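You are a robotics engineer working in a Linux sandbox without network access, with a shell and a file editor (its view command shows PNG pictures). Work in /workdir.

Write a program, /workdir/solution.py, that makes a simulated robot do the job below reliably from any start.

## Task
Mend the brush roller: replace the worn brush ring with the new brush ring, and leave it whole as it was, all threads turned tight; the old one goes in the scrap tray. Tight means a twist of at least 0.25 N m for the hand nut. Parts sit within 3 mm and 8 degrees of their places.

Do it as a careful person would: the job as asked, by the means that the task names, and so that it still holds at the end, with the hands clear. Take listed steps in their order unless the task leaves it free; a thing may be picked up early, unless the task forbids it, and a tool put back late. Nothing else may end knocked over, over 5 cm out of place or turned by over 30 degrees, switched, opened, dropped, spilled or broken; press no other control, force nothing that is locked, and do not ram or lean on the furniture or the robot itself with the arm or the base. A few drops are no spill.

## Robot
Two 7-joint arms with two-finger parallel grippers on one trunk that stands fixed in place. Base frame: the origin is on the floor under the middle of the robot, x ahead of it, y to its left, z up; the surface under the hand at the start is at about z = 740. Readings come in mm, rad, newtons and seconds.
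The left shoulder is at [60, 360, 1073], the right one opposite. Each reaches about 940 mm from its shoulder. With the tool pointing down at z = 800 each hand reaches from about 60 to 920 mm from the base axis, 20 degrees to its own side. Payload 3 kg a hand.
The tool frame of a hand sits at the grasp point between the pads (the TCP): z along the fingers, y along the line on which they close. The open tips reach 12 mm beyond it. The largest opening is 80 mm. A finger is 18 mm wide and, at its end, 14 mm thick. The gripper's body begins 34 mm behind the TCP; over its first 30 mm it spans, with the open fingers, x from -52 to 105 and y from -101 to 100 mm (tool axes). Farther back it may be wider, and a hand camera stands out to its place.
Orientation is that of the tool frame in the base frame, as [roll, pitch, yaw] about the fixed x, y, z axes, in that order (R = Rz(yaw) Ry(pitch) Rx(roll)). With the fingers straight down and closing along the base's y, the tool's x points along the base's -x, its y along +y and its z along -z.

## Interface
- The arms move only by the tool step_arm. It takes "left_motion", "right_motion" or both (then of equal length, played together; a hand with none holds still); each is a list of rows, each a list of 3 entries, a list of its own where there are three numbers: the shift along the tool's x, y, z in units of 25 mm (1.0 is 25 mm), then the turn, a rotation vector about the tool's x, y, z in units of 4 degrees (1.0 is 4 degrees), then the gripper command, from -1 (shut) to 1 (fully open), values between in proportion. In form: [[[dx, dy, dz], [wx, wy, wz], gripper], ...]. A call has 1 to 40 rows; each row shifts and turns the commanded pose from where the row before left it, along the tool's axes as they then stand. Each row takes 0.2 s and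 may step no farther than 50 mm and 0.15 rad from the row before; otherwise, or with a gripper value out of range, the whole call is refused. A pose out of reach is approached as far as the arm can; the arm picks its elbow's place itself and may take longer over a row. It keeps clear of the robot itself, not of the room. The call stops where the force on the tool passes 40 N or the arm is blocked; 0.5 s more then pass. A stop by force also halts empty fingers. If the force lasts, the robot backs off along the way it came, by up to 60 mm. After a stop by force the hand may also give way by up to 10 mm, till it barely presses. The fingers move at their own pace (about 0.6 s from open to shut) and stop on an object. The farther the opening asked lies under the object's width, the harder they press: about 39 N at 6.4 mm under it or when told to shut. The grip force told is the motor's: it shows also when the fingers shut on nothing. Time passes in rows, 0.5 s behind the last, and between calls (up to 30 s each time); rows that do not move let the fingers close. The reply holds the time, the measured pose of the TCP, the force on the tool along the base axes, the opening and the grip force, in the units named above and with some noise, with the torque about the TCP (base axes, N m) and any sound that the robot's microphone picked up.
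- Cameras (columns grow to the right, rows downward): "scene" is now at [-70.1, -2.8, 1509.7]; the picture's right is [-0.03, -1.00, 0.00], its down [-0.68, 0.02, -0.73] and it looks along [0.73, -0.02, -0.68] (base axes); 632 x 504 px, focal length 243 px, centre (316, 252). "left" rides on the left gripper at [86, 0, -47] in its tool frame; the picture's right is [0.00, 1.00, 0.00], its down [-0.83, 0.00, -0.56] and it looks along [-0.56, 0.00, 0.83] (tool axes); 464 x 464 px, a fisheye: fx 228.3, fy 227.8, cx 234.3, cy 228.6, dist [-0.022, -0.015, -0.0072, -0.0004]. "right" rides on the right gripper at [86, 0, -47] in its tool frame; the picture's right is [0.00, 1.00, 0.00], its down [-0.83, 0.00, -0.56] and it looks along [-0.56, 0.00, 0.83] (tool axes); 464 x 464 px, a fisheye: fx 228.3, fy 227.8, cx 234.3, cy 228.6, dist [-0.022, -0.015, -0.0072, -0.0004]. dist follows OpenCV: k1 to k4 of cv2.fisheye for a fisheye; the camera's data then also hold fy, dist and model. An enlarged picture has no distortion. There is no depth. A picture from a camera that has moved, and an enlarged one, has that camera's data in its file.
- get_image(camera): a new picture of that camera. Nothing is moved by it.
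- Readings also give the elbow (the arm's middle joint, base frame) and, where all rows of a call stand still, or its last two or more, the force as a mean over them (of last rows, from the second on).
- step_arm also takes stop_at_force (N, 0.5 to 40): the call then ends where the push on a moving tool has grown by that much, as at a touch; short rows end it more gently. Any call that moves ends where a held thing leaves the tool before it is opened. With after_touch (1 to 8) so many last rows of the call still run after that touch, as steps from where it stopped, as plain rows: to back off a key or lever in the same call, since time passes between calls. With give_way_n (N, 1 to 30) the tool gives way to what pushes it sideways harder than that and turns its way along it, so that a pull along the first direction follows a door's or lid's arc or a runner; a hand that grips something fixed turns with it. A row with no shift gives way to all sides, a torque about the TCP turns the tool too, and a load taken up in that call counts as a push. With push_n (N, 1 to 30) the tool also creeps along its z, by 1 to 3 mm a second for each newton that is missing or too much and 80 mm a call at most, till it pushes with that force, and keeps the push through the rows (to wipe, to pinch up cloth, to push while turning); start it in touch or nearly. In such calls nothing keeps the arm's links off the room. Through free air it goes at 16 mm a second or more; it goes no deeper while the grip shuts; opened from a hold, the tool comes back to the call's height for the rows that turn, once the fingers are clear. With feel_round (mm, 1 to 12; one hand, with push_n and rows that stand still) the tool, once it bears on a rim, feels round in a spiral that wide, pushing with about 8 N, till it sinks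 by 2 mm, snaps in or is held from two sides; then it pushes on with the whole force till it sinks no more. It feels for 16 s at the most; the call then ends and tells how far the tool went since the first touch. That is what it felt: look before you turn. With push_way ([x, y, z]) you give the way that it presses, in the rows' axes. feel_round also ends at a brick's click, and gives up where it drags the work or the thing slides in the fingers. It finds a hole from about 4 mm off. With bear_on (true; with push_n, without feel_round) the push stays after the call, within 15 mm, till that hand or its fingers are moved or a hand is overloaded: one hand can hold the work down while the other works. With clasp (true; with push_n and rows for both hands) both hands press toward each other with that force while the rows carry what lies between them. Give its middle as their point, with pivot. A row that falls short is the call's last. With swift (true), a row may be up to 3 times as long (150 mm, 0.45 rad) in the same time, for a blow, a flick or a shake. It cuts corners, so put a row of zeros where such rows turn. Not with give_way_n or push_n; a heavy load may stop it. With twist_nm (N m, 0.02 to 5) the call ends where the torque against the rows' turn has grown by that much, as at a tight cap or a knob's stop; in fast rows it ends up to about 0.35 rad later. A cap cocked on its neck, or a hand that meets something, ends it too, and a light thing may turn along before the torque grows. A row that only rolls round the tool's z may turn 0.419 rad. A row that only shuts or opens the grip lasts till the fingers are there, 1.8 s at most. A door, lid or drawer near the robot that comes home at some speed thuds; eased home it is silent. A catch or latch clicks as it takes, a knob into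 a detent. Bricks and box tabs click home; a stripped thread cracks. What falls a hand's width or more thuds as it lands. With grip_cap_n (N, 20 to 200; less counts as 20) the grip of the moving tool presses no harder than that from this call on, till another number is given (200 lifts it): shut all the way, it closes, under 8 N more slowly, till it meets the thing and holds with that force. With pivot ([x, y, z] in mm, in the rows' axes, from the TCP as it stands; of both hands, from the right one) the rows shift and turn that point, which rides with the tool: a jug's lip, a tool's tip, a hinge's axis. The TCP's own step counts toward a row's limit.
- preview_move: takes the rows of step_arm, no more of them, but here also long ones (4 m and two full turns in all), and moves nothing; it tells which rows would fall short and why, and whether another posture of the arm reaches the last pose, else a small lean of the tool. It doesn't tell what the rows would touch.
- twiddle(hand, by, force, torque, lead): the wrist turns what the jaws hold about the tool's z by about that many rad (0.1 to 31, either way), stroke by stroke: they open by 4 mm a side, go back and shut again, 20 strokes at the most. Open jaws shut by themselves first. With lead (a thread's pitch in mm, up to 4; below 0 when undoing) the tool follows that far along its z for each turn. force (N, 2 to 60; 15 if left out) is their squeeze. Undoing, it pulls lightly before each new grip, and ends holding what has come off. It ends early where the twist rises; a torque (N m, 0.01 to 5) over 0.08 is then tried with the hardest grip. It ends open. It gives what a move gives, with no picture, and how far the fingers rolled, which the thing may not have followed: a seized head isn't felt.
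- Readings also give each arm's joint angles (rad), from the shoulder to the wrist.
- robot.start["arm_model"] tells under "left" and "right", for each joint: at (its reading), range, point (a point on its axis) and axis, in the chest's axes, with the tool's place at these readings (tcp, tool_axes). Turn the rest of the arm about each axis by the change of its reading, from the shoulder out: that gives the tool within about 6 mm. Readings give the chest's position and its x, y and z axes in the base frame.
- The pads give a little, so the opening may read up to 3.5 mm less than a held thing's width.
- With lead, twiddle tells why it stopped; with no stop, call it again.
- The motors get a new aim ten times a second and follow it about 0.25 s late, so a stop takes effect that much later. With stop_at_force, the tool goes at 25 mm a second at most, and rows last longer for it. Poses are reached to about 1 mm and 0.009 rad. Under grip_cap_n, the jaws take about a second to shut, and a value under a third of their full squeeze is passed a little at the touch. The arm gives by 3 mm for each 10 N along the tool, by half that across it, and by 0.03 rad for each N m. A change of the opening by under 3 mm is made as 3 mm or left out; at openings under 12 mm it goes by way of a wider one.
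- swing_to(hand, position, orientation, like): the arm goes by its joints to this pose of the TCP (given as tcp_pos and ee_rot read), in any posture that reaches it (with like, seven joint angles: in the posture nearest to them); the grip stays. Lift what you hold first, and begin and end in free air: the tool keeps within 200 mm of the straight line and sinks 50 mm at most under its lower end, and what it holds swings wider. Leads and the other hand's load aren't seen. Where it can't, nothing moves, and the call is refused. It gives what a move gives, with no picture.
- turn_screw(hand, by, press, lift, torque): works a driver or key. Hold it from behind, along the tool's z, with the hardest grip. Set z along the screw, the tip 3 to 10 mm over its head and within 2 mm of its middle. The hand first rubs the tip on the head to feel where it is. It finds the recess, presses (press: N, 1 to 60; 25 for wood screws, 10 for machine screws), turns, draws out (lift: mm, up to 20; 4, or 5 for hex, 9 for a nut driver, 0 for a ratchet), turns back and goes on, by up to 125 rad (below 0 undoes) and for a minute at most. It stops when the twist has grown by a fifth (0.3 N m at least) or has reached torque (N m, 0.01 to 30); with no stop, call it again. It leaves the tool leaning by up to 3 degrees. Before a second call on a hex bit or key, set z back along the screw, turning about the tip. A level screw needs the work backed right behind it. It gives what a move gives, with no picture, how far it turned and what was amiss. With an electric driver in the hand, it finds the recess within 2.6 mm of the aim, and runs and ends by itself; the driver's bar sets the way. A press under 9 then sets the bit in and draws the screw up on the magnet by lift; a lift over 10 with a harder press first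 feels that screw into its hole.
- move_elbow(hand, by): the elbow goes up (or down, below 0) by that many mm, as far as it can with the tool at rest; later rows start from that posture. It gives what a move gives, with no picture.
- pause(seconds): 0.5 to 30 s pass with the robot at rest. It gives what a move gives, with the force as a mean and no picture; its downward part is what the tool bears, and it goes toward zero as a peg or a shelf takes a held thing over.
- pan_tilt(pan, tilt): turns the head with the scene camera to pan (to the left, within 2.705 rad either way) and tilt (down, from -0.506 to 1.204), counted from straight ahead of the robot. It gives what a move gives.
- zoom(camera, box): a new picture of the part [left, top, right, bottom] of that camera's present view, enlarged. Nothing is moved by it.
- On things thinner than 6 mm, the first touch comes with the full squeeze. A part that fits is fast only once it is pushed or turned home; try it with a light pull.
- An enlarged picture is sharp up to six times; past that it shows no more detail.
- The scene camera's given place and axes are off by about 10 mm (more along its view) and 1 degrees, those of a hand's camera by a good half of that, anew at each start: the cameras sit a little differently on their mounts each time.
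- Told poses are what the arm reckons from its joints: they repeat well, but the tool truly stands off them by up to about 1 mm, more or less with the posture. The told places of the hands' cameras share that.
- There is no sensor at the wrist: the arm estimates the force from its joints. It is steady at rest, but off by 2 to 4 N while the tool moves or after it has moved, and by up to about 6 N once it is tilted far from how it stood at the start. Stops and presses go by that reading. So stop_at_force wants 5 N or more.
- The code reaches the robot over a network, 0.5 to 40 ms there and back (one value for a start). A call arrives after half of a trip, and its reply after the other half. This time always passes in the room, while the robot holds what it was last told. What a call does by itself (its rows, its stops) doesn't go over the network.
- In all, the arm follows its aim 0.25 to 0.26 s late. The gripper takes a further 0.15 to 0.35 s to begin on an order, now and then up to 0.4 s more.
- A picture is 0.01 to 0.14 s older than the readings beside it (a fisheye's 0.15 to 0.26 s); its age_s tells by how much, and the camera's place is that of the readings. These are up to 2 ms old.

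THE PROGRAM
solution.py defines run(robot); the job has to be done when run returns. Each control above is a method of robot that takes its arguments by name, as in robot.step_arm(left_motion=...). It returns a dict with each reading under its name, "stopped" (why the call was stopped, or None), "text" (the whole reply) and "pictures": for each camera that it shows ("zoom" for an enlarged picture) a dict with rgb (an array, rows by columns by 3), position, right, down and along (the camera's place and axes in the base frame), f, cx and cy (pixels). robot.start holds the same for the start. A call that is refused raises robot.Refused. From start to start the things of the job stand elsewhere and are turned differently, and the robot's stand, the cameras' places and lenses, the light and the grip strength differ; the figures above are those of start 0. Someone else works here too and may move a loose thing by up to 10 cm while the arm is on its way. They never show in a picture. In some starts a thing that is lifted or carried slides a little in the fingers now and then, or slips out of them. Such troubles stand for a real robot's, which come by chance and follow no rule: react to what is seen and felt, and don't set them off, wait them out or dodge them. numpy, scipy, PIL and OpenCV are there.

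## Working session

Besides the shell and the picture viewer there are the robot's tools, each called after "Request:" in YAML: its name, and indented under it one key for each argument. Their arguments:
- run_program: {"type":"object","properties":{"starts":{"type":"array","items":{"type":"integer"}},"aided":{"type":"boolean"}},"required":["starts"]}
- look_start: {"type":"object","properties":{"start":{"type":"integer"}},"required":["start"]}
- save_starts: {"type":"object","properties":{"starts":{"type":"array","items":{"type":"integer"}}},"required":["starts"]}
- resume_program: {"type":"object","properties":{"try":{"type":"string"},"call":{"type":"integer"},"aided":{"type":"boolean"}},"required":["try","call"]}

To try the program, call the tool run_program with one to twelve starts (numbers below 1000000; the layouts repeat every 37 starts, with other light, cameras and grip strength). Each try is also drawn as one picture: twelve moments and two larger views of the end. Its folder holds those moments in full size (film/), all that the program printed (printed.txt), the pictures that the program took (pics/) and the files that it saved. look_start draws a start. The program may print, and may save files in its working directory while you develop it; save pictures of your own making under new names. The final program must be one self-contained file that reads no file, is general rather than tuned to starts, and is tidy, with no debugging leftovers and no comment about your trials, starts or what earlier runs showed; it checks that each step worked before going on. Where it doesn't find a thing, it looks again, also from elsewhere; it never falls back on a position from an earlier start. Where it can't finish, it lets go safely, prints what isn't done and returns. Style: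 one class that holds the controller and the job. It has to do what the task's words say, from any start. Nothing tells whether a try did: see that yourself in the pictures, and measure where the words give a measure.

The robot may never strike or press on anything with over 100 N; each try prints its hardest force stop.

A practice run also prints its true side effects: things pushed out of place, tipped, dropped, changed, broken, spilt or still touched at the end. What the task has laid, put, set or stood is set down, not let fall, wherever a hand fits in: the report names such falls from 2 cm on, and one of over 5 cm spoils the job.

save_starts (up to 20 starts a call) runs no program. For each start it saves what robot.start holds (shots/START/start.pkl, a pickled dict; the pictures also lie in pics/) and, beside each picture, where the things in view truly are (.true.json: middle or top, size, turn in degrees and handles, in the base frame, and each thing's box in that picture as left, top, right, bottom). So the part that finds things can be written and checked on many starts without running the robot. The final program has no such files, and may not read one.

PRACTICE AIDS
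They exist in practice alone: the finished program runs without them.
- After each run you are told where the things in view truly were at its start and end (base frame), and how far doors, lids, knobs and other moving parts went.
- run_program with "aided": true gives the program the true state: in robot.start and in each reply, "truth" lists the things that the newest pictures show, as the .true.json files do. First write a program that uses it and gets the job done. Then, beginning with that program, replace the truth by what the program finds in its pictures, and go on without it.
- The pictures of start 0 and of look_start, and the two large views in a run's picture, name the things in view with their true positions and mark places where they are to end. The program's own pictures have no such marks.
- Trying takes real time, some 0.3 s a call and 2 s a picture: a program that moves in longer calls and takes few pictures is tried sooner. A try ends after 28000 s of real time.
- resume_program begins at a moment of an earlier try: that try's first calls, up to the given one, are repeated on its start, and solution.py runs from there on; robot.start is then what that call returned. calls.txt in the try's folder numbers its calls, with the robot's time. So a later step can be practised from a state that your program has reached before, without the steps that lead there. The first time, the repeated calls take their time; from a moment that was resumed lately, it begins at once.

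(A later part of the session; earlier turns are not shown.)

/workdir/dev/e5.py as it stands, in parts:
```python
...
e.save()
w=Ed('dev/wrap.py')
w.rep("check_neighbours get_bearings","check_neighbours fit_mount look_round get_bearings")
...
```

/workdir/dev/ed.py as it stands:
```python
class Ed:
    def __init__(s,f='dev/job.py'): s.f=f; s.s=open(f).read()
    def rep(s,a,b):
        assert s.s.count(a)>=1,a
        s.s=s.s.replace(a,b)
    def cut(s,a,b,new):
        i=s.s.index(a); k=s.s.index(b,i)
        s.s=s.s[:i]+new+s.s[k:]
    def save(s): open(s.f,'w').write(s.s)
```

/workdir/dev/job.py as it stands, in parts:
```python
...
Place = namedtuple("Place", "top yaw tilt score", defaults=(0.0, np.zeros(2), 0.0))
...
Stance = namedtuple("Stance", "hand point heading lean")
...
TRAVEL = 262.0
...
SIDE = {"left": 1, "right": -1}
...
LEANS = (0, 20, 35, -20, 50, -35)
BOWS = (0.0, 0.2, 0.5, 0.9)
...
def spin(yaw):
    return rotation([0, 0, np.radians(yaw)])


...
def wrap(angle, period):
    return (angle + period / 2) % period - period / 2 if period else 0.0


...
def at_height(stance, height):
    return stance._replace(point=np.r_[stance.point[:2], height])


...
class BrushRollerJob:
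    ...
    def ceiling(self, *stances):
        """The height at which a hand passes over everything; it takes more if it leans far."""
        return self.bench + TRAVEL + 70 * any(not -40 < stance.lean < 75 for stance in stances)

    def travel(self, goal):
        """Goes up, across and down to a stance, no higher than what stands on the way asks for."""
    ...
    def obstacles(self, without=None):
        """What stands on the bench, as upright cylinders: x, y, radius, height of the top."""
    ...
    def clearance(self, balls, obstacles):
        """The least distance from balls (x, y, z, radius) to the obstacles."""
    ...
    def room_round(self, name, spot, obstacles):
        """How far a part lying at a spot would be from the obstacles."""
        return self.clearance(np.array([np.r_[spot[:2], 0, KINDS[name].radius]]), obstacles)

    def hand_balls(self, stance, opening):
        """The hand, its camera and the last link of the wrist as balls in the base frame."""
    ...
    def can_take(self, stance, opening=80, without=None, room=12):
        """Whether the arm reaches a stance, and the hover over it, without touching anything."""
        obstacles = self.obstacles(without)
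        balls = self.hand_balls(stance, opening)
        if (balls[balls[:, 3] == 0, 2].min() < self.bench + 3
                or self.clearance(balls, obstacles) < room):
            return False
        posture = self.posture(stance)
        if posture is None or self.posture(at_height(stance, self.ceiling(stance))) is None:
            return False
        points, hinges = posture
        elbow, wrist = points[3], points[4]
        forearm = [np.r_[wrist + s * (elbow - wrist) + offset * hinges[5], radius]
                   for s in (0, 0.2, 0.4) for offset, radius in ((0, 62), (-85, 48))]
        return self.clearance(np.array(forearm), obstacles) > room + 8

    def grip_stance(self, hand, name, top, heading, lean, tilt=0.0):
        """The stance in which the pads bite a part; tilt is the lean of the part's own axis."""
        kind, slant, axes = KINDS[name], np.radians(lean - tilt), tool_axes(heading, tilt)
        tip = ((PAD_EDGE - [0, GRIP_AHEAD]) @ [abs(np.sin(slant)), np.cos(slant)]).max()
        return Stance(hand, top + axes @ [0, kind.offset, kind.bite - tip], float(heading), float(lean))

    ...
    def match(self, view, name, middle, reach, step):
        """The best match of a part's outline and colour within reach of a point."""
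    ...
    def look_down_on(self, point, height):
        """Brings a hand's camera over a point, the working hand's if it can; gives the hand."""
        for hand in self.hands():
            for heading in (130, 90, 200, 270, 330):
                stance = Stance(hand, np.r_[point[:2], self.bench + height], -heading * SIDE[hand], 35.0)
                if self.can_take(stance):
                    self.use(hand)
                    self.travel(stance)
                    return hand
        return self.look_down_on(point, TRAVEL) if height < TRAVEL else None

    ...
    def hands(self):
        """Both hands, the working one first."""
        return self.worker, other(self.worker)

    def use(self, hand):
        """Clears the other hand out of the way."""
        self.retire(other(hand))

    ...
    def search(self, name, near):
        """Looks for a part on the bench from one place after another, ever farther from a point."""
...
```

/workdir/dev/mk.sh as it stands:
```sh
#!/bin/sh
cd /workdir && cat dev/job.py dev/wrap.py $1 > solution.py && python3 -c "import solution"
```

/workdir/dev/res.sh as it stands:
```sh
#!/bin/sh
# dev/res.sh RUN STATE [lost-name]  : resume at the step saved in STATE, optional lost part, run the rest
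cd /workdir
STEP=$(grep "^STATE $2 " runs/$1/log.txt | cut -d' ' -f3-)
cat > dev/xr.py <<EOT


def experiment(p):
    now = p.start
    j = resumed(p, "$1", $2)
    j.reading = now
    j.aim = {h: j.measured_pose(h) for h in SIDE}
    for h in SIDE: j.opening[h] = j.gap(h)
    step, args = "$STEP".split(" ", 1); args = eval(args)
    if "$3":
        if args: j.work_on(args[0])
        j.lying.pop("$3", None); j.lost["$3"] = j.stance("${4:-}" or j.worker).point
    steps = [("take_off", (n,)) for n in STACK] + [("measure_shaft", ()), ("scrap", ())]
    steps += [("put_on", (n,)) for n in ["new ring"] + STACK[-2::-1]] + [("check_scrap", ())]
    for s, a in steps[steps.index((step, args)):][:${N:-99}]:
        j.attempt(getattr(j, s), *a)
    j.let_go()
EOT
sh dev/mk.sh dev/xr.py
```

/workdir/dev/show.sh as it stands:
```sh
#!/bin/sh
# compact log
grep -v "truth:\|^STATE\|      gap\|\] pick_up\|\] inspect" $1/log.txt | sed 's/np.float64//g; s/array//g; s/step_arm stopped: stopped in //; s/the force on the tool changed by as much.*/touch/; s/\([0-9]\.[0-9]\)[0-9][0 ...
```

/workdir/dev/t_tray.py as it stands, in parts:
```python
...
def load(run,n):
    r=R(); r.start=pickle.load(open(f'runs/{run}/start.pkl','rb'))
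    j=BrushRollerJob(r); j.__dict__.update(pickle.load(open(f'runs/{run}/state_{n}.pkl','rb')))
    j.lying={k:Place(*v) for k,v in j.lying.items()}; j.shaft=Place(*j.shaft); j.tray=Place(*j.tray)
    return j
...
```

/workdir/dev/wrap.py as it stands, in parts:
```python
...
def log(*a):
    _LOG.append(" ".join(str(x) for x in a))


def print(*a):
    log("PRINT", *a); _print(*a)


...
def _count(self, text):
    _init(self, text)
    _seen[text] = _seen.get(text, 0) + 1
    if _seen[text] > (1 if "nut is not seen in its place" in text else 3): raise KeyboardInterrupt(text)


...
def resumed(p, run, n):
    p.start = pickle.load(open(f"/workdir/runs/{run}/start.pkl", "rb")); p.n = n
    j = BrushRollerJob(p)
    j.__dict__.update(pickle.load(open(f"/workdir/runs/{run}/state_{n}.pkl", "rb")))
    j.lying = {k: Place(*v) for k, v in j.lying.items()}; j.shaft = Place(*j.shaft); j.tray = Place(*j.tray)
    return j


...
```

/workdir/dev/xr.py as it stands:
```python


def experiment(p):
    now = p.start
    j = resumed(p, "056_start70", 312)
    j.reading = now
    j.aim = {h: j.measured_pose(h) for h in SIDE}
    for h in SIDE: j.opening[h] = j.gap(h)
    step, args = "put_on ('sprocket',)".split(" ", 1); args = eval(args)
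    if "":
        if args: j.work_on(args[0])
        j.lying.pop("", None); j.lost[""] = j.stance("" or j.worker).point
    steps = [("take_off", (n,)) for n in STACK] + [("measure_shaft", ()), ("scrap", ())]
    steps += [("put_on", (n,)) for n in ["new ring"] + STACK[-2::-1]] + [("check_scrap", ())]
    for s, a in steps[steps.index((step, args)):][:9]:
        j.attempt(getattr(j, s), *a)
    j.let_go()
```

```bash
cd /workdir && cat > /tmp/e4.py <<'E'
import sys; sys.path.insert(0,'dev')
from ed import Ed
e=Ed()
e.rep('''        posture = self.posture(stance)
        if posture is None or self.posture(at_height(stance, self.ceiling(stance))) is None:
            return False
''','''        hover = at_height(stance, self.ceiling(stance))
        for bow in (BOWS[0], BOWS[-1]):
            posture = self.posture(stance, bow)
            if posture and self.posture(hover, bow):
                break
        else:
            return False
''')
e.cut('''        for hand in self.hands():
            for heading in (130, 90''','''        return self.look_down_on(point, TRAVEL) if''','''        above = np.r_[point[:2], self.bench + height]
        ways = [(hand, heading, 35.0, 0)
                for hand in self.hands() for heading in (130, 90, 200, 270, 330)]
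        ways += [(hand, 180, lean, short) for lean, short in ((0.0, 0), (-15.0, 80)) for hand in self.hands()]
        for hand, heading, lean, short in ways:
            stance = Stance(hand, above - [short, 0, 0], -heading * SIDE[hand], lean)
            if self.can_take(stance):
                self.use(hand)
                self.travel(stance)
                return hand
''')
e.save()
e=Ed('dev/wrap.py')
e.rep('''else 3): raise''','''else 9 if "slipped" in text else 3): raise''')
e.rep('''    j.lying = {k: Place(*v) for k, v in j.lying.items()}; j.shaft''','''    j.rest_posture = j.rest_posture or {h: [-0.1, -0.6, -0.3, 2.4, -0.15, 1.3, -0.3] for h in SIDE}
    j.lying = {k: Place(*v) for k, v in j.lying.items()}; j.shaft''')
e.save()
E
python /tmp/e4.py; awk 'length>106' dev/job.py; cat > dev/t_far2.py <<'E'
import sys, pickle, numpy as np
sys.path.insert(0,'dev')
from job import *
from t_tray import load
import re
np.set_printoptions(precision=0, suppress=True, linewidth=200)
def why(j, stance, opening, room):
    ob = j.obstacles(); balls = j.hand_balls(stance, opening)
    if balls[balls[:, 3] == 0, 2].min() < j.bench + 3: return "b"
    if j.clearance(balls, ob) < room: return "c"
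    if j.can_take(stance,opening,None,room): return "."
    if j.posture(stance) is None and j.posture(stance,.9) is None: return "r"
    hv=at_height(stance, j.ceiling(stance))
    if j.posture(hv) is None and j.posture(hv,.9) is None: return "h"
    return "f"
for run,a in (("062_start89",30),("055_start61",270),("055_start61",300),("056_start71",0),("056_start71",330)):
    n=int(re.search(r"STATE (\d+) put_on \('new ring'",open(f'runs/{run}/log.txt').read())[1])
    j=load(run,n); top=j.lying.pop('new ring').top+100*spin(a)[:,0]
    print(run,top,'roller',j.shaft.top,'room',j.room_round('new ring',top,j.obstacles()))
    for lean in LEANS+(62,):
        print('  ',str(lean).rjust(3),*[''.join(why(j,j.grip_stance(h,'new ring',top,-hd*SIDE[h],lean),63,2) for hd in range(75,401,15)) for h in SIDE])
E
python dev/t_far2.py
```

```text
        ways += [(hand, 180, lean, short) for lean, short in ((0.0, 0), (-15.0, 80)) for hand in self.hands()]
062_start89 [894. 497. 772.] roller [747.  91. 950.] room 38.235489520200986
     0 crrrccccccccccrrcccccr rccccccccccrrrcccrcccc
    20 ccccccccrcccccrrccccrc rcccccrcccccccccccrccc
    35 cccccccccccccccccccccc cccccccccccccccccccccc
   -20 ccrrccccccccccccccccrc cccccccccccrrcccccrccc
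    50 cccccccccccccccccccccc cccccccccccccccccccccc
   -35 cccccccccccccccccccccc cccccccccccccccccccccc
    62 cccccccccccccccccccccc cccccccccccccccccccccc
055_start61 [829.  94. 773.] roller [697.  90. 951.] room 16.712841408785692
     0 cccrcccccrrccccrcrrrrc ccccrrcccccrccccccrrrr
    20 ccccccrrccccccccffffff cccccccrrcccccccrrrrrr
    35 cccccccccccccccccccccc cccccccccccccccccccccc
   -20 ccccfccccffcccccccrrcc ccccrrccccrccccccccrrc
    50 cccccccccccccccccccccc cccccccccccccccccccccc
   -35 cccccccccccccccccccccc cccccccccccccccccccccc
    62 cccccccccccccccccccccc cccccccccccccccccccccc
055_start61 [879. 107. 773.] roller [697.  90. 951.] room 29.38546778854807
     0 crrccccrrccrrrrccccrrc rrrrccrrccccrrccccrrcc
    20 ccccccccccccccccccrffc ccccccccccccccccccrrrc
    35 ccccccccccccccccccccff cccccccccccccccccrrccc
   -20 ccccccccfccccccccccccc ccccccrccccccccccccccc
    50 cccccccccccccccccccccf cccccccccccccccccrcccc
   -35 ccccccccffcccccccccccc cccccrrccccccccccccccc
    62 cccccccccccccccccccccc cccccccccccccccccccccc
056_start71 [946. 214. 773.] roller [798.  90. 951.] room 35.18948884709053
     0 cccrrrrrrrrccccrrrcccr ccccrrrrrrrrccccrrcccr
    20 ccccccccccccccrrrrcccr rccccccccccccccrrrcccr
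    35 ccccccccccccccrrcrrrrr rccccccccccccccrrrrrrr
   -20 ccrrrrrrrrrrcccccccccc cccrrrrrrrrrrccccccccc
    50 rccccccccccccrrcccrrrr rrccccccccccccrrrrrrrc
   -35 ccrrcrrrrrrrcccccccccc cccrrrrrrrcrrccccccccc
    62 rccccccccccccrrcccccrr rrccccccccccccrrrrrccc
056_start71 [932. 164. 773.] roller [798.  90. 951.] room 38.19479571011783
     0 rrrrcccrrrrrrrrrrccrrr rrrrrrrrcccrrrrrrrrrcc
    20 rcrrccccrcrrcrrrrrrrrr rrcrrcrccccrrcrrcrrrrr
    35 rccccccccccccccrcccrcc ccccccccccccccrrcccrcc
   -20 crrrcccrrrcrrcrrccccrc rcrrcrrrcccrrrcrrcrccc
    50 rccccccccccccccccccccc ccccccccccccccrrcccccc
   -35 cccrcccrcccrrccccccccc ccrrcccrcccrcccccccccc
    62 rccccccccccccccccccccc ccccccccccccccrrcccccc
```

```bash
cd /workdir && cat > /tmp/e5.py <<'E'
import sys; sys.path.insert(0,'dev')
from ed import Ed
e=Ed()
e.cut('''        ways = [(hand, heading, 35.0, 0)''','''        for hand, heading, lean, short in ways:''','''        ways = [*product(self.hands(), (130, 90, 200, 270, 330), [35.0], [0]),
                *product(self.hands(), [180], (0.0, -15.0), (0, 80))]
''')
e.save()
E
python /tmp/e5.py; grep -n -A14 "def look_down_on" dev/job.py; N=2 sh dev/res.sh 062_start84 200 "new ring"
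```

```text
690:    def look_down_on(self, point, height):
691-        """Brings a hand's camera over a point, the working hand's if it can; gives the hand."""
692-        above = np.r_[point[:2], self.bench + height]
693-        ways = [*product(self.hands(), (130, 90, 200, 270, 330), [35.0], [0]),
694-                *product(self.hands(), [180], (0.0, -15.0), (0, 80))]
695-        for hand, heading, lean, short in ways:
696-            stance = Stance(hand, above - [short, 0, 0], -heading * SIDE[hand], lean)
697-            if self.can_take(stance):
698-                self.use(hand)
699-                self.travel(stance)
700-                return hand
701-        return self.look_down_on(point, TRAVEL) if height < TRAVEL else None
702-
703-    def viewpoints(self, hand, top):
704-        stances = [Stance(hand, top + up(height), -heading * SIDE[hand], lean)
```

Request:
resume_program:
  try: "runs/062_start84"
  call: 219
  aided: true

```text
start 84: the program ran to its end; ended at 792 s after 86 calls; force stops 0; side effects: none; picture: runs/064_start84/film.png
truly, at the start (base frame, mm): brush ring middle [747.0, 40.0, 790.0], turned -90.0 degrees; brush ring middle [806.0, 370.0, 756.0], turned -100.0 degrees; brush ring middle [747.0, 40.0, 878.0], turned -90.0 degrees; end disc middle [747.0, 40.0, 902.0], turned -90.0 degrees; sprocket middle [747.0, 40.0, 920.0], turned -90.0 degrees; hand nut middle [747.0, 40.0, 941.0], turned -90.0 degrees; worn brush ring middle [747.0, 40.0, 834.0], turned -90.0 degrees; scrap tray top [767.0, -166.0, 744.0], turned -98.0 degrees
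truly, at the end (base frame, mm): brush ring middle [747.0, 40.0, 790.0], turned -90.0 degrees; spacer middle [747.0, 40.0, 812.0], turned -90.0 degrees; brush ring middle [748.0, 40.0, 834.0], turned -90.0 degrees; spacer middle [747.0, 40.0, 856.0], turned -83.0 degrees; brush ring middle [608.0, 220.0, 756.0], turned -84.0 degrees; end disc middle [488.0, -40.0, 748.0], turned -90.0 degrees; sprocket middle [568.0, 121.0, 750.0], turned -86.0 degrees; hand nut middle [549.0, 40.0, 751.0], turned -105.0 degrees; worn brush ring middle [770.0, -168.0, 760.0], turned -89.0 degrees; scrap tray top [767.0, -166.0, 744.0], turned -98.0 degrees
truly, parts that move: way bar (green end pushed in: it drives in; red: o slides from -5 (shut) to 5 (open) mm: 5 at the start, 5 to 5 on the way, 5 at the end; electric cross screwdriver shaft turns from 0 (shut) to 360 (open) degrees: -0 at the start, -0 to -0 on the way, -0 at the end
trying again: the new ring slipped out of the fingers
END 286 calls, clock 791.8 cpu 9
```

```bash
cd /workdir && sh dev/show.sh runs/064_start84 190 | head -70; N=2 sh dev/res.sh 062_start83 161
```

```text
[200 t=0] search new ring [ 807.1 370. 1000.6]
[201 t=616] candidates left new ring [ 807.1 370. 1000.6]
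 -> [([869.1, 402. , 771.3]), ([868.1, 400. , 771.3]), ([867.1, 342. , 755.3]), ([867.1, 462. , 755.3])] cpu 1.0
[202 t=616] examine new ring [869.1 402. 771.3]
[205 t=630] sight left new ring [869.1 402. 771.3] 30 xyzwt
 -> [869.2 403.1 772.6] yaw -11.3 tilt [ 0.3 -1.1] score 0.94 ERR [0.2 1.1 0.6] yawerr 0.7 truetilt 0 cpu 0.5 share 1.00
[206 t=630] sight left upturned new ring [869.1 402. 771.3] 30 xyzwt
 -> [867.6 401.9 762. ] yaw -11.0 tilt [ 5.5 -9. ] score 0.57 ERR [ -1.4 -0.1 -10. ] yawerr 1.0 truetilt 0 cpu 0.3 share 0.99
 -> True cpu 0.9
[207 t=630] put_on new ring
[209 t=635] sight left new ring [869.2 403.1 771.3]
 -> [868.1 403. 771.3] yaw -11.1 tilt [0. 0.] score 0.87 ERR [-0.9 1. -0.7] yawerr 0.9 truetilt 0 cpu 0.4 share 0.98
[210 t=635] grasp new ring left -311.0 20
[215 t=644] park left
[215 t=644] set_down [ 567.4 -140. 771.3] left -179.5 20.0
 SLIP at [866.8, 401.7, 940.6] [400.0, -519.5, 1143.5] 16.9 80.0
 [216 t=647] row 8 (left hand): the held thing left the tool; the commanded pose is now the measured one
 set_down TROUBLE the new ring slipped out of the fingers
 park TROUBLE the new ring slipped out of the fingers
 put_on TROUBLE the new ring slipped out of the fingers
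PRINT trying again: the new ring slipped out of the fingers
[219 t=652] search new ring [867.7 402.7 936.8]
[221 t=656] candidates left new ring [867.7 402.7 936.8]
 -> [([848.7, 422.7, 771.3]), ([847.7, 422.7, 771.3]), ([907.7, 420.7, 755.3]), ([845.7, 482.7, 755.3])] cpu 1.0
[222 t=656] examine new ring [848.7 422.7 771.3]
[224 t=663] sight left new ring [848.7 422.7 771.3] 30 xyzwt
 -> [846.3 422.7 772. ] yaw -9.9 tilt [ 0.8 -0.1] score 0.99 ERR [-0.7 0.7 0. ] yawerr 0.1 truetilt 0 cpu 0.5 share 1.00
[225 t=663] sight left upturned new ring [848.7 422.7 771.3] 30 xyzwt
 -> [846.6 422.6 771. ] yaw -11.9 tilt [ 5.6 11.3] score 0.52 ERR [-0.4 0.6 -1. ] yawerr -1.9 truetilt 0 cpu 0.3 share 0.97
 -> True cpu 0.8
[226 t=663] put_on new ring
[229 t=672] sight left new ring [846.3 422.7 771.3]
 -> [847.4 421.6 771.3] yaw -9.9 tilt [0. 0.] score 0.84 ERR [ 0.4 -0.4 -0.7] yawerr 0.1 truetilt 0 cpu 0.4 share 0.97
[230 t=672] grasp new ring left -204.9 0
[236 t=683] park left
[236 t=683] set_down [ 567.4 -140. 771.3] left -194.5 0.0
 SHORT Stance(hand='left', point=([ 567.4, -140. , 765.8]), heading=-194.5, lean=0.0) (2.0, 8.0) {} at [ 567.9 -141.2 769.7] -194.7 -0.1 joints [0.6, 0.9, 0.1, 1.4, -0.1, 0.7, 0.5] ['clock: 
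 SHORT Stance(hand='left', point=([ 567.9, -141.2, 844.8]), heading=(-194.7), lean=(-0.1)) (30.0, None, 0.0) {} at [ 567.6 -140.7 839.9] -194.7 0.2 joints [0.6, 0.7, 0.1, 1.5, -0.1, 0.8, 0.5
[245 t=703] sight left new ring [ 567.4 -140. 771.3]
 -> [ 567.4 -141.5 771.3] yaw 0.1 tilt [0. 0.] score 0.84 ERR [ 0.4 -0.5 -0.7] yawerr 0.1 truetilt 0 cpu 0.4 share 0.97
[249 t=714] sight left new ring [ 567.4 -141.5 771.3]
 -> [ 567.2 -141. 771.3] yaw -0.0 tilt [0. 0.] score 0.97 ERR [ 0.2 0. -0.7] yawerr -0.0 truetilt 0 cpu 0.4 share 1.00
[250 t=714] grasp new ring left -90.4 62
[254 t=722] slide_on new ring
[254 t=722] line_up new ring
[256 t=728] sight left new ring [747.7 40.1 999.7] 10 xyzwt
 -> [748.8 40.6 999.7] yaw 1.0 tilt [-0.6 0.1] score 0.76 ERR [ 0.8 0.6 -0.3] yawerr -0.0 truetilt 0 cpu 0.4 share 0.72
 [261 t=741] row 8 (left hand): touch
[262 t=742] find_on_shaft new ring
[264 t=746] sight left new ring [747.7 40.1 849.3] 6 xyzw
 -> [747.8 39.6 850.1] yaw -10.3 tilt [0. 0.] score 0.73 ERR [-0.2 -0.4 0.1] yawerr -10.3 truetilt 0 cpu 0.3 share 1.00
[265 t=746] put_on spacer
[267 t=751] sight left spacer [468.4 123.2 751.3]
 -> [468.7 122.7 751.3] yaw 0.0 tilt [0. 0.] score 0.88 ERR [ 0.7 -0.3 -0.7] yawerr 0.0 truetilt 0 cpu 0.1 share 1.00
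[268 t=751] grasp spacer left -90.0 50
[273 t=760] slide_on spacer
[273 t=760] line_up spacer
[275 t=766] sight left spacer [ 747.9 39.9 1001.1] 10 xyzwt
 -> [ 748.8 41.1 1000.4] yaw 0.0 tilt [0.3 0.3] score 0.82 ERR [ 0.8 0.1 -0.6] yawerr 0.0 truetilt 0 cpu 0.1 share 1.00
 [280 t=778] row 8 (left hand): touch
[281 t=780] find_on_shaft spacer
[283 t=783] sight left spacer [747.7 40.1 861.3] 6 xyzw
 -> [747.9 39.6 860.7] yaw 0.0 tilt [0. 0.] score 0.54 ERR [ 0.9 -0.4 -1.3] yawerr 0.0 truetilt 0 cpu 0.1 share 0.83
PRINT END 286 calls, clock 791.8 cpu 9
```

Request:
resume_program:
  try: "runs/062_start83"
  call: 161
  aided: true

```text
start 83: the program ran to its end; ended at 816 s after 151 calls; force stops 0; side effects: none; picture: runs/065_start83/film.png
truly, at the start (base frame, mm): brush ring middle [647.0, 40.0, 790.0], turned -90.0 degrees; brush ring middle [717.0, 256.0, 756.0], turned 38.0 degrees; brush ring middle [647.0, 40.0, 878.0], turned -90.0 degrees; end disc middle [647.0, 40.0, 902.0], turned -90.0 degrees; sprocket middle [647.0, 40.0, 920.0], turned -90.0 degrees; hand nut middle [647.0, 40.0, 941.0], turned -90.0 degrees; worn brush ring middle [647.0, 40.0, 834.0], turned -90.0 degrees; scrap tray top [676.0, -153.0, 744.0], turned -93.0 degrees; scrap tray middle [676.0, -153.0, 757.0], turned -93.0 degrees
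truly, at the end (base frame, mm): brush ring middle [647.0, 40.0, 790.0], turned -90.0 degrees; brush ring middle [647.0, 40.0, 834.0], turned 30.0 degrees; spacer middle [388.0, -39.0, 746.0], turned -90.0 degrees; brush ring middle [508.0, 219.0, 756.0], turned -90.0 degrees; end disc middle [488.0, -79.0, 748.0], turned -90.0 degrees; sprocket middle [468.0, 121.0, 750.0], turned -85.0 degrees; hand nut middle [447.0, 40.0, 751.0], turned -105.0 degrees; worn brush ring middle [679.0, -157.0, 760.0], turned -91.0 degrees; scrap tray top [676.0, -153.0, 744.0], turned -93.0 degrees; air elbow middle [571.0, 532.0, 764.0], turned -90.0 degrees; air elbow middle [571.0, 580.0, 764.0], turned -90.0 degrees; soft finger middle [666.0, 508.0, 797.0], turned -90.0 degrees; soft finger middle [666.0, 566.0, 797.0], turned -90.0 degrees; screw and elbow holder middle [577.0, 600.0, 748.0], turned -90.0 degrees; soft finger middle [666.0, 624.0, 797.0], turned -90.0 degrees; electric cross screwdriver middle [766.0, 610.0, 899.0], turned -90.0 degrees
trying again: the worn ring slipped out of the fingers
trying again: the worn ring slipped out of the fingers
END 312 calls, clock 816.3 cpu 14
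```

```bash
cd /workdir && for f in runs/0[4-6]*/log.txt; do python - "$f" <<'E'
import sys,re
L=open(sys.argv[1]).read().split('\n')
for i,l in enumerate(L):
    if 'slide_on TROUBLE' in l and 'slipped' in l:
        slip=[x for x in L[max(0,i-8):i] if 'SLIP' in x]
        nxt=[x for x in L[i:i+14] if re.match(r'\[\d+ t=\d+\] (search|find_on_shaft|take_off|put_on|grasp)',x)]
        print(sys.argv[1][5:-8], l.strip()[17:40], slip[-1][11:70] if slip else '', [x.split('] ',1)[1][:22] for x in nxt[:4]])
E
done
```

```text
047_start30 the new ring slipped ou [667.9, 149.5, 869.7] [400.7, -520.1, 1144.4] 14.5 63.4 ['search new ring [669.5']
047_start30 the end disc slipped ou [487.2, 83.2, 941.0] [400.0, -520.5, 1144.8] 27.7 79.9 ['search end disc [487.2']
053_start36 the spacer slipped out  [399.6, 520.0, 1143.0] [437.5, -183.2, 1004.0] 63.4 18.9 ['search spacer [ 437.5 ', 'put_on spacer']
053_start43 the new ring slipped ou [630.7, 230.4, 948.4] [400.2, -520.9, 1141.5] 0.0 63.3 ['search new ring [633.5']
054_start58 the spacer slipped out  [385.7, -37.4, 1004.6] [399.7, -519.8, 1145.4] 39.1 63.4 ['search spacer [ 385.7 ', 'put_on spacer']
054_start58 the spacer slipped out  [385.6, -38.4, 1005.1] [399.6, -519.8, 1145.5] 26.5 80.0 ['search spacer [ 385.6 ', 'put_on spacer']
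054_start58 the top ring slipped ou [506.9, 222.6, 879.1] [399.9, -519.7, 1145.2] 0.0 80.0 ['search top ring [506.9']
055_start61 the top ring slipped ou [556.9, 285.6, 887.2] [401.2, -521.7, 1144.1] 0.0 63.2 ['search top ring [556.9']
055_start66 the new ring slipped ou [400.6, 519.1, 1144.0] [556.6, 134.2, 861.1] 63.2 7.8 ['search new ring [556.6']
055_start67 the top ring slipped ou [399.6, 519.2, 1144.0] [528.9, -202.7, 905.4] 63.4 0.0 ['search top ring [ 529.']
055_start69 the new ring slipped ou [436.2, 323.2, 906.7] [398.9, -517.5, 1143.2] 12.2 63.2 ['search new ring [436.2']
056_start70 the sprocket slipped ou [418.5, 85.7, 993.5] [400.8, -519.6, 1146.1] 0.0 63.2 ['search sprocket [418.5']
056_start72 the top ring slipped ou [566.2, 183.4, 1005.9] [400.3, -519.4, 1143.3] 31.4 63.0 ['search top ring [ 566.']
056_start76 the sprocket slipped ou [401.0, 519.9, 1144.2] [369.5, -131.0, 1006.2] 80.1 0.0 ['search sprocket [ 369.']
056_start80 the top ring slipped ou [463.4, 192.2, 1004.6] [399.8, -520.0, 1143.1] 29.7 63.1 ['search top ring [ 463.']
056_start80 the end disc slipped ou [487.9, -77.2, 1005.7] [399.4, -520.0, 1143.4] 27.7 80.1 ['search end disc [ 487.']
057_start70 the sprocket slipped ou [418.0, 84.6, 996.7] [400.7, -519.6, 1146.1] 0.0 63.2 ['search sprocket [418. ']
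062_start87 the top ring slipped ou [399.5, 520.6, 1142.7] [609.5, -243.4, 863.5] 63.4 0.0 ['search top ring [ 609.']
062_start87 the sprocket slipped ou [399.4, 520.7, 1142.7] [568.4, -142.9, 851.1] 79.9 0.0 ['search sprocket [ 568.']
```

```bash
cd /workdir && sh dev/mk.sh
```

```text
(no output)
```

Request:
run_program:
  starts: [95,96,97,98,99,100,101,102,103,104,105,106]
  aided: true

```text
start 95: the program ran to its end; ended at 1120 s after 406 calls; force stops 0; side effects: none; picture: runs/066_start95/film.png
truly, at the start (base frame, mm): brush ring middle [647.0, 40.0, 790.0], turned -90.0 degrees; brush ring middle [713.0, 310.0, 756.0], turned -128.0 degrees; brush ring middle [647.0, 40.0, 878.0], turned -90.0 degrees; end disc middle [647.0, 40.0, 902.0], turned -90.0 degrees; sprocket middle [647.0, 40.0, 920.0], turned -90.0 degrees; hand nut middle [647.0, 40.0, 941.0], turned -90.0 degrees; worn brush ring middle [647.0, 40.0, 834.0], turned -90.0 degrees; scrap tray top [765.0, -256.0, 744.0], turned -126.0 degrees; soft finger middle [666.0, 508.0, 797.0], turned -90.0 degrees
truly, at the end (base frame, mm): brush ring middle [647.0, 40.0, 790.0], turned -90.0 degrees; brush ring middle [647.0, 40.0, 834.0], turned -150.0 degrees; brush ring middle [647.0, 40.0, 878.0], turned -90.0 degrees; end disc middle [647.0, 41.0, 902.0], turned -90.0 degrees; sprocket middle [647.0, 40.0, 920.0], turned -90.0 degrees; hand nut middle [647.0, 40.0, 941.0], turned -137.0 degrees; worn brush ring middle [766.0, -255.0, 760.0], turned -90.0 degrees; scrap tray top [765.0, -256.0, 744.0], turned -126.0 degrees; air elbow middle [571.0, 532.0, 764.0], turned -90.0 degrees; air elbow middle [571.0, 580.0, 764.0], turned -90.0 degrees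; soft finger middle [666.0, 508.0, 797.0], turned -90.0 degrees; soft finger middle [666.0, 566.0, 797.0], turned -90.0 degrees; screw and elbow holder middle [577.0, 600.0, 748.0], turned -90.0 degrees; soft finger middle [666.0, 624.0, 797.0], turned -90.0 degrees; electric cross screwdriver middle [766.0, 610.0, 899.0], turned -90.0 degrees
trying again: the new ring slipped out of the fingers
trying again: the sprocket slipped out of the fingers
done: the roller has its new ring and the worn one is in the scrap tray
END 406 calls, clock 1119.7 cpu 31

start 96: the program ran to its end; ended at 1047 s after 369 calls; force stops 0; side effects: none; picture: runs/066_start96/film.png
truly, at the start (base frame, mm): brush ring middle [697.0, -10.0, 790.0], turned -90.0 degrees; brush ring middle [670.0, 223.0, 756.0], turned 152.0 degrees; brush ring middle [697.0, -10.0, 878.0], turned -90.0 degrees; end disc middle [697.0, -10.0, 902.0], turned -90.0 degrees; sprocket middle [697.0, -10.0, 920.0], turned -90.0 degrees; hand nut middle [697.0, -10.0, 941.0], turned -90.0 degrees; worn brush ring middle [697.0, -10.0, 834.0], turned -90.0 degrees; scrap tray top [702.0, -335.0, 744.0], turned -117.0 degrees
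truly, at the end (base frame, mm): brush ring middle [697.0, -10.0, 790.0], turned -90.0 degrees; spacer middle [697.0, -10.0, 812.0], turned -91.0 degrees; brush ring middle [697.0, -10.0, 834.0], turned 149.0 degrees; brush ring middle [697.0, -10.0, 878.0], turned -91.0 degrees; end disc middle [697.0, -10.0, 902.0], turned -90.0 degrees; sprocket middle [697.0, -9.0, 920.0], turned -90.0 degrees; hand nut middle [697.0, -10.0, 941.0], turned 42.0 degrees; worn brush ring middle [705.0, -334.0, 760.0], turned -90.0 degrees; scrap tray top [702.0, -335.0, 744.0], turned -117.0 degrees; air elbow middle [621.0, 530.0, 764.0], turned -90.0 degrees; air elbow middle [621.0, 482.0, 764.0], turned -90.0 degrees
trying again: the worn ring was missed by the jaws
done: the roller has its new ring and the worn one is in the scrap tray
END 369 calls, clock 1047.2 cpu 28

start 97: the program ran to its end; ended at 1316 s after 476 calls; force stops 0; side effects: none; picture: runs/066_start97/film.png
truly, at the start (base frame, mm): brush ring middle [597.0, 90.0, 790.0], turned -90.0 degrees; brush ring middle [523.0, 257.0, 756.0], turned 47.0 degrees; brush ring middle [597.0, 90.0, 878.0], turned -90.0 degrees; end disc middle [597.0, 90.0, 902.0], turned -90.0 degrees; sprocket middle [597.0, 90.0, 920.0], turned -90.0 degrees; hand nut middle [597.0, 90.0, 941.0], turned -90.0 degrees; worn brush ring middle [597.0, 90.0, 834.0], turned -90.0 degrees; scrap tray top [723.0, -211.0, 744.0], turned -108.0 degrees
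truly, at the end (base frame, mm): brush ring middle [597.0, 90.0, 790.0], turned -90.0 degrees; brush ring middle [597.0, 90.0, 834.0], turned 31.0 degrees; spacer middle [598.0, 90.0, 856.0], turned -90.0 degrees; brush ring middle [597.0, 90.0, 878.0], turned -89.0 degrees; end disc middle [597.0, 90.0, 902.0], turned -89.0 degrees; sprocket middle [597.0, 90.0, 920.0], turned -90.0 degrees; hand nut middle [597.0, 90.0, 941.0], turned -137.0 degrees; worn brush ring middle [727.0, -213.0, 760.0], turned -90.0 degrees; scrap tray top [723.0, -211.0, 744.0], turned -108.0 degrees; air elbow middle [521.0, 582.0, 764.0], turned -90.0 degrees; soft finger middle [616.0, 558.0, 797.0], turned -90.0 degrees; air elbow middle [521.0, 630.0, 764.0], turned -90.0 degrees; soft finger middle [616.0, 616.0, 797.0], turned -90.0 degrees; electric cross screwdriver middle [716.0, 660.0, 899.0], turned -90.0 degrees; soft finger middle [616.0, 674.0, 797.0], turned -90.0 degrees; screw and elbow holder middle [527.0, 650.0, 748.0], turned -90.0 degrees
trying again: the worn ring slipped out of the fingers
trying again: the worn ring slipped out of the fingers
trying again: the worn ring slipped out of the fingers
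trying again: the end disc slipped out of the fingers
trying again: the hand nut slipped out of the fingers
done: the roller has its new ring and the worn one is in the scrap tray
END 476 calls, clock 1316.1 cpu 36

start 98: the program ran to its end; ended at 989 s after 331 calls; force stops 0; side effects: none; picture: runs/066_start98/film.png
truly, at the start (base frame, mm): brush ring middle [697.0, 90.0, 790.0], turned -90.0 degrees; brush ring middle [849.0, 200.0, 756.0], turned 81.0 degrees; brush ring middle [697.0, 90.0, 878.0], turned -90.0 degrees; end disc middle [697.0, 90.0, 902.0], turned -90.0 degrees; sprocket middle [697.0, 90.0, 920.0], turned -90.0 degrees; hand nut middle [697.0, 90.0, 941.0], turned -90.0 degrees; worn brush ring middle [697.0, 90.0, 834.0], turned -90.0 degrees; scrap tray top [685.0, -164.0, 744.0], turned -116.0 degrees; scrap tray middle [685.0, -164.0, 757.0], turned -116.0 degrees
truly, at the end (base frame, mm): brush ring middle [697.0, 90.0, 790.0], turned -90.0 degrees; brush ring middle [697.0, 90.0, 834.0], turned 31.0 degrees; brush ring middle [697.0, 90.0, 878.0], turned -89.0 degrees; end disc middle [697.0, 91.0, 902.0], turned -90.0 degrees; sprocket middle [697.0, 91.0, 920.0], turned -89.0 degrees; hand nut middle [697.0, 90.0, 941.0], turned -132.0 degrees; worn brush ring middle [687.0, -161.0, 760.0], turned -90.0 degrees; scrap tray top [685.0, -164.0, 744.0], turned -116.0 degrees; air elbow middle [621.0, 582.0, 764.0], turned -90.0 degrees
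done: the roller has its new ring and the worn one is in the scrap tray
END 331 calls, clock 988.7 cpu 24

start 99: the program ran to its end; ended at 1048 s after 358 calls; force stops 0; side effects: none; picture: runs/066_start99/film.png
truly, at the start (base frame, mm): brush ring middle [647.0, 90.0, 790.0], turned -90.0 degrees; brush ring middle [743.0, 295.0, 756.0], turned -79.0 degrees; brush ring middle [647.0, 90.0, 878.0], turned -90.0 degrees; end disc middle [647.0, 90.0, 902.0], turned -90.0 degrees; sprocket middle [647.0, 90.0, 920.0], turned -90.0 degrees; hand nut middle [647.0, 90.0, 941.0], turned -90.0 degrees; worn brush ring middle [647.0, 90.0, 834.0], turned -90.0 degrees; scrap tray top [619.0, -214.0, 744.0], turned -88.0 degrees; scrap tray middle [619.0, -214.0, 757.0], turned -88.0 degrees
truly, at the end (base frame, mm): brush ring middle [647.0, 90.0, 790.0], turned -90.0 degrees; brush ring middle [647.0, 90.0, 834.0], turned -150.0 degrees; brush ring middle [647.0, 90.0, 878.0], turned -90.0 degrees; end disc middle [647.0, 91.0, 902.0], turned -90.0 degrees; sprocket middle [647.0, 90.0, 920.0], turned -89.0 degrees; hand nut middle [647.0, 90.0, 941.0], turned -138.0 degrees; worn brush ring middle [620.0, -213.0, 760.0], turned -91.0 degrees; scrap tray top [619.0, -214.0, 744.0], turned -88.0 degrees; air elbow middle [571.0, 582.0, 764.0], turned -90.0 degrees; air elbow middle [571.0, 630.0, 764.0], turned -90.0 degrees; soft finger middle [666.0, 558.0, 797.0], turned -90.0 degrees; soft finger middle [666.0, 616.0, 797.0], turned -90.0 degrees
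trying again: the worn ring was missed by the jaws
done: the roller has its new ring and the worn one is in the scrap tray
END 358 calls, clock 1048.1 cpu 27

start 100: the program ran to its end; ended at 1133 s after 403 calls; force stops 0; side effects: none; picture: runs/066_start100/film.png
truly, at the start (base frame, mm): brush ring middle [647.0, 40.0, 790.0], turned -90.0 degrees; brush ring middle [640.0, 221.0, 756.0], turned -35.0 degrees; brush ring middle [647.0, 40.0, 878.0], turned -90.0 degrees; end disc middle [647.0, 40.0, 902.0], turned -90.0 degrees; sprocket middle [647.0, 40.0, 920.0], turned -90.0 degrees; hand nut middle [647.0, 40.0, 941.0], turned -90.0 degrees; worn brush ring middle [647.0, 40.0, 834.0], turned -90.0 degrees; scrap tray top [683.0, -153.0, 744.0], turned -93.0 degrees
truly, at the end (base frame, mm): brush ring middle [647.0, 40.0, 790.0], turned -90.0 degrees; brush ring middle [647.0, 40.0, 834.0], turned -29.0 degrees; brush ring middle [647.0, 40.0, 878.0], turned -89.0 degrees; end disc middle [648.0, 40.0, 902.0], turned -90.0 degrees; sprocket middle [647.0, 40.0, 920.0], turned -90.0 degrees; hand nut middle [647.0, 40.0, 941.0], turned -136.0 degrees; worn brush ring middle [687.0, -152.0, 760.0], turned -96.0 degrees; scrap tray top [683.0, -153.0, 744.0], turned -93.0 degrees; air elbow middle [571.0, 532.0, 764.0], turned -90.0 degrees; air elbow middle [571.0, 580.0, 764.0], turned -90.0 degrees; soft finger middle [666.0, 508.0, 797.0], turned -90.0 degrees; soft finger middle [666.0, 566.0, 797.0], turned -90.0 degrees; screw and elbow holder middle [577.0, 600.0, 748.0], turned -90.0 degrees; soft finger middle [666.0, 624.0, 797.0], turned -90.0 degrees; electric cross screwdriver middle [766.0, 610.0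, 899.0], turned -90.0 degrees
trying again: the new ring slipped out of the fingers
trying again: the hand nut slipped out of the fingers
done: the roller has its new ring and the worn one is in the scrap tray
END 403 calls, clock 1132.6 cpu 30

start 101: the program ran to its end; ended at 1189 s after 455 calls; force stops 1, the hardest at 40 N; side effects: none; picture: runs/066_start101/film.png
truly, at the start (base frame, mm): brush ring middle [697.0, 40.0, 790.0], turned -90.0 degrees; brush ring middle [666.0, 235.0, 756.0], turned -35.0 degrees; brush ring middle [697.0, 40.0, 878.0], turned -90.0 degrees; end disc middle [697.0, 40.0, 902.0], turned -90.0 degrees; sprocket middle [697.0, 40.0, 920.0], turned -90.0 degrees; hand nut middle [697.0, 40.0, 941.0], turned -90.0 degrees; worn brush ring middle [697.0, 40.0, 834.0], turned -90.0 degrees; scrap tray top [793.0, -227.0, 744.0], turned -84.0 degrees
truly, at the end (base frame, mm): brush ring middle [697.0, 40.0, 790.0], turned -90.0 degrees; brush ring middle [697.0, 40.0, 834.0], turned -90.0 degrees; brush ring middle [697.0, 40.0, 878.0], turned -90.0 degrees; end disc middle [697.0, 40.0, 902.0], turned -90.0 degrees; sprocket middle [697.0, 40.0, 920.0], turned -90.0 degrees; hand nut middle [697.0, 40.0, 941.0], turned -146.0 degrees; worn brush ring middle [798.0, -228.0, 760.0], turned -90.0 degrees; scrap tray top [793.0, -227.0, 744.0], turned -84.0 degrees; air elbow middle [621.0, 532.0, 764.0], turned -90.0 degrees; air elbow middle [621.0, 580.0, 764.0], turned -90.0 degrees
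trying again: the worn ring slipped out of the fingers
trying again: the spacer slipped out of the fingers
trying again: the spacer slipped out of the fingers
trying again: the top ring slipped out of the fingers
done: the roller has its new ring and the worn one is in the scrap tray
END 455 calls, clock 1189.0 cpu 31

start 102: the program ran to its end; ended at 1007 s after 331 calls; force stops 0; side effects: none; picture: runs/066_start102/film.png
truly, at the start (base frame, mm): brush ring middle [747.0, 40.0, 790.0], turned -90.0 degrees; brush ring middle [704.0, 201.0, 756.0], turned -50.0 degrees; brush ring middle [747.0, 40.0, 878.0], turned -90.0 degrees; end disc middle [747.0, 40.0, 902.0], turned -90.0 degrees; sprocket middle [747.0, 40.0, 920.0], turned -90.0 degrees; hand nut middle [747.0, 40.0, 941.0], turned -90.0 degrees; worn brush ring middle [747.0, 40.0, 834.0], turned -90.0 degrees; scrap tray top [805.0, -287.0, 744.0], turned -98.0 degrees
truly, at the end (base frame, mm): brush ring middle [747.0, 40.0, 790.0], turned -90.0 degrees; brush ring middle [747.0, 40.0, 834.0], turned -30.0 degrees; spacer middle [747.0, 40.0, 856.0], turned -90.0 degrees; brush ring middle [747.0, 40.0, 878.0], turned -90.0 degrees; end disc middle [747.0, 41.0, 902.0], turned -90.0 degrees; sprocket middle [747.0, 40.0, 920.0], turned -90.0 degrees; hand nut middle [747.0, 40.0, 941.0], turned -151.0 degrees; worn brush ring middle [808.0, -289.0, 760.0], turned -89.0 degrees; scrap tray top [805.0, -287.0, 744.0], turned -98.0 degrees
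done: the roller has its new ring and the worn one is in the scrap tray
END 331 calls, clock 1007.3 cpu 25

start 103: the program ran to its end; ended at 1133 s after 430 calls; force stops 0; side effects: none; picture: runs/066_start103/film.png
truly, at the start (base frame, mm): brush ring middle [697.0, -110.0, 790.0], turned -90.0 degrees; brush ring middle [735.0, 130.0, 756.0], turned -77.0 degrees; brush ring middle [697.0, -110.0, 878.0], turned -90.0 degrees; end disc middle [697.0, -110.0, 902.0], turned -90.0 degrees; sprocket middle [697.0, -110.0, 920.0], turned -90.0 degrees; hand nut middle [697.0, -110.0, 941.0], turned -90.0 degrees; worn brush ring middle [697.0, -110.0, 834.0], turned -90.0 degrees; scrap tray top [777.0, -320.0, 744.0], turned -95.0 degrees
truly, at the end (base frame, mm): brush ring middle [697.0, -110.0, 790.0], turned -90.0 degrees; spacer middle [697.0, -110.0, 812.0], turned -90.0 degrees; brush ring middle [697.0, -110.0, 834.0], turned -90.0 degrees; brush ring middle [697.0, -110.0, 878.0], turned -89.0 degrees; end disc middle [698.0, -111.0, 902.0], turned -90.0 degrees; sprocket middle [697.0, -110.0, 920.0], turned -90.0 degrees; hand nut middle [697.0, -110.0, 941.0], turned 37.0 degrees; worn brush ring middle [778.0, -321.0, 760.0], turned -90.0 degrees; scrap tray top [777.0, -320.0, 744.0], turned -95.0 degrees; air elbow middle [621.0, 430.0, 764.0], turned -90.0 degrees
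trying again: something is in the way where the new ring was to go
trying again: the spacer was missed by the jaws
done: the roller has its new ring and the worn one is in the scrap tray
END 430 calls, clock 1133.0 cpu 33

start 104: the program ran to its end; ended at 1032 s after 345 calls; force stops 0; side effects: none; picture: runs/066_start104/film.png
truly, at the start (base frame, mm): brush ring middle [747.0, -10.0, 790.0], turned -90.0 degrees; brush ring middle [669.0, 147.0, 756.0], turned 178.0 degrees; brush ring middle [747.0, -10.0, 878.0], turned -90.0 degrees; end disc middle [747.0, -10.0, 902.0], turned -90.0 degrees; sprocket middle [747.0, -10.0, 920.0], turned -90.0 degrees; hand nut middle [747.0, -10.0, 941.0], turned -90.0 degrees; worn brush ring middle [747.0, -10.0, 834.0], turned -90.0 degrees; scrap tray top [753.0, -337.0, 744.0], turned -99.0 degrees
truly, at the end (base frame, mm): brush ring middle [747.0, -10.0, 790.0], turned -90.0 degrees; spacer middle [747.0, -10.0, 812.0], turned -90.0 degrees; brush ring middle [747.0, -9.0, 834.0], turned 151.0 degrees; brush ring middle [747.0, -10.0, 878.0], turned -88.0 degrees; end disc middle [747.0, -9.0, 902.0], turned -92.0 degrees; sprocket middle [747.0, -9.0, 920.0], turned -89.0 degrees; hand nut middle [747.0, -10.0, 941.0], turned 42.0 degrees; worn brush ring middle [755.0, -337.0, 760.0], turned -91.0 degrees; scrap tray top [753.0, -337.0, 744.0], turned -99.0 degrees
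done: the roller has its new ring and the worn one is in the scrap tray
END 345 calls, clock 1031.9 cpu 31

start 105: the program ran to its end; ended at 1042 s after 366 calls; force stops 0; side effects: none; picture: runs/066_start105/film.png
truly, at the start (base frame, mm): brush ring middle [697.0, -110.0, 790.0], turned -90.0 degrees; brush ring middle [745.0, 224.0, 756.0], turned -131.0 degrees; brush ring middle [697.0, -110.0, 878.0], turned -90.0 degrees; end disc middle [697.0, -110.0, 902.0], turned -90.0 degrees; sprocket middle [697.0, -110.0, 920.0], turned -90.0 degrees; hand nut middle [697.0, -110.0, 941.0], turned -90.0 degrees; worn brush ring middle [697.0, -110.0, 834.0], turned -90.0 degrees; scrap tray top [672.0, -288.0, 744.0], turned -94.0 degrees; scrap tray middle [672.0, -288.0, 757.0], turned -94.0 degrees; soft finger middle [716.0, 358.0, 797.0], turned -90.0 degrees
truly, at the end (base frame, mm): brush ring middle [697.0, -110.0, 790.0], turned -90.0 degrees; spacer middle [697.0, -110.0, 812.0], turned -90.0 degrees; brush ring middle [697.0, -110.0, 834.0], turned -90.0 degrees; spacer middle [697.0, -110.0, 856.0], turned -90.0 degrees; brush ring middle [697.0, -110.0, 878.0], turned -90.0 degrees; end disc middle [698.0, -110.0, 902.0], turned -90.0 degrees; sprocket middle [697.0, -110.0, 920.0], turned -90.0 degrees; hand nut middle [697.0, -110.0, 941.0], turned 35.0 degrees; worn brush ring middle [674.0, -290.0, 760.0], turned -91.0 degrees; scrap tray top [672.0, -288.0, 744.0], turned -94.0 degrees; air elbow middle [621.0, 430.0, 764.0], turned -90.0 degrees
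trying again: the top ring is not where it lay
done: the roller has its new ring and the worn one is in the scrap tray
END 366 calls, clock 1042.1 cpu 28

start 106: the program ran to its end; ended at 1036 s after 348 calls; force stops 0; side effects: none; picture: runs/066_start106/film.png
truly, at the start (base frame, mm): brush ring middle [697.0, 90.0, 790.0], turned -90.0 degrees; brush ring middle [644.0, 457.0, 756.0], turned -178.0 degrees; brush ring middle [697.0, 90.0, 878.0], turned -90.0 degrees; end disc middle [697.0, 90.0, 902.0], turned -90.0 degrees; sprocket middle [697.0, 90.0, 920.0], turned -90.0 degrees; hand nut middle [697.0, 90.0, 941.0], turned -90.0 degrees; worn brush ring middle [697.0, 90.0, 834.0], turned -90.0 degrees; scrap tray top [731.0, -228.0, 744.0], turned -85.0 degrees; scrap tray middle [731.0, -228.0, 757.0], turned -85.0 degrees
truly, at the end (base frame, mm): brush ring middle [697.0, 90.0, 790.0], turned -90.0 degrees; brush ring middle [697.0, 90.0, 834.0], turned -90.0 degrees; brush ring middle [698.0, 90.0, 878.0], turned -90.0 degrees; end disc middle [698.0, 90.0, 902.0], turned -90.0 degrees; sprocket middle [697.0, 90.0, 920.0], turned -90.0 degrees; hand nut middle [697.0, 90.0, 941.0], turned -153.0 degrees; worn brush ring middle [732.0, -229.0, 760.0], turned -90.0 degrees; scrap tray top [731.0, -228.0, 744.0], turned -85.0 degrees; air elbow middle [621.0, 582.0, 764.0], turned -90.0 degrees; air elbow middle [621.0, 630.0, 764.0], turned -90.0 degrees
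done: the roller has its new ring and the worn one is in the scrap tray
END 348 calls, clock 1035.6 cpu 25
```

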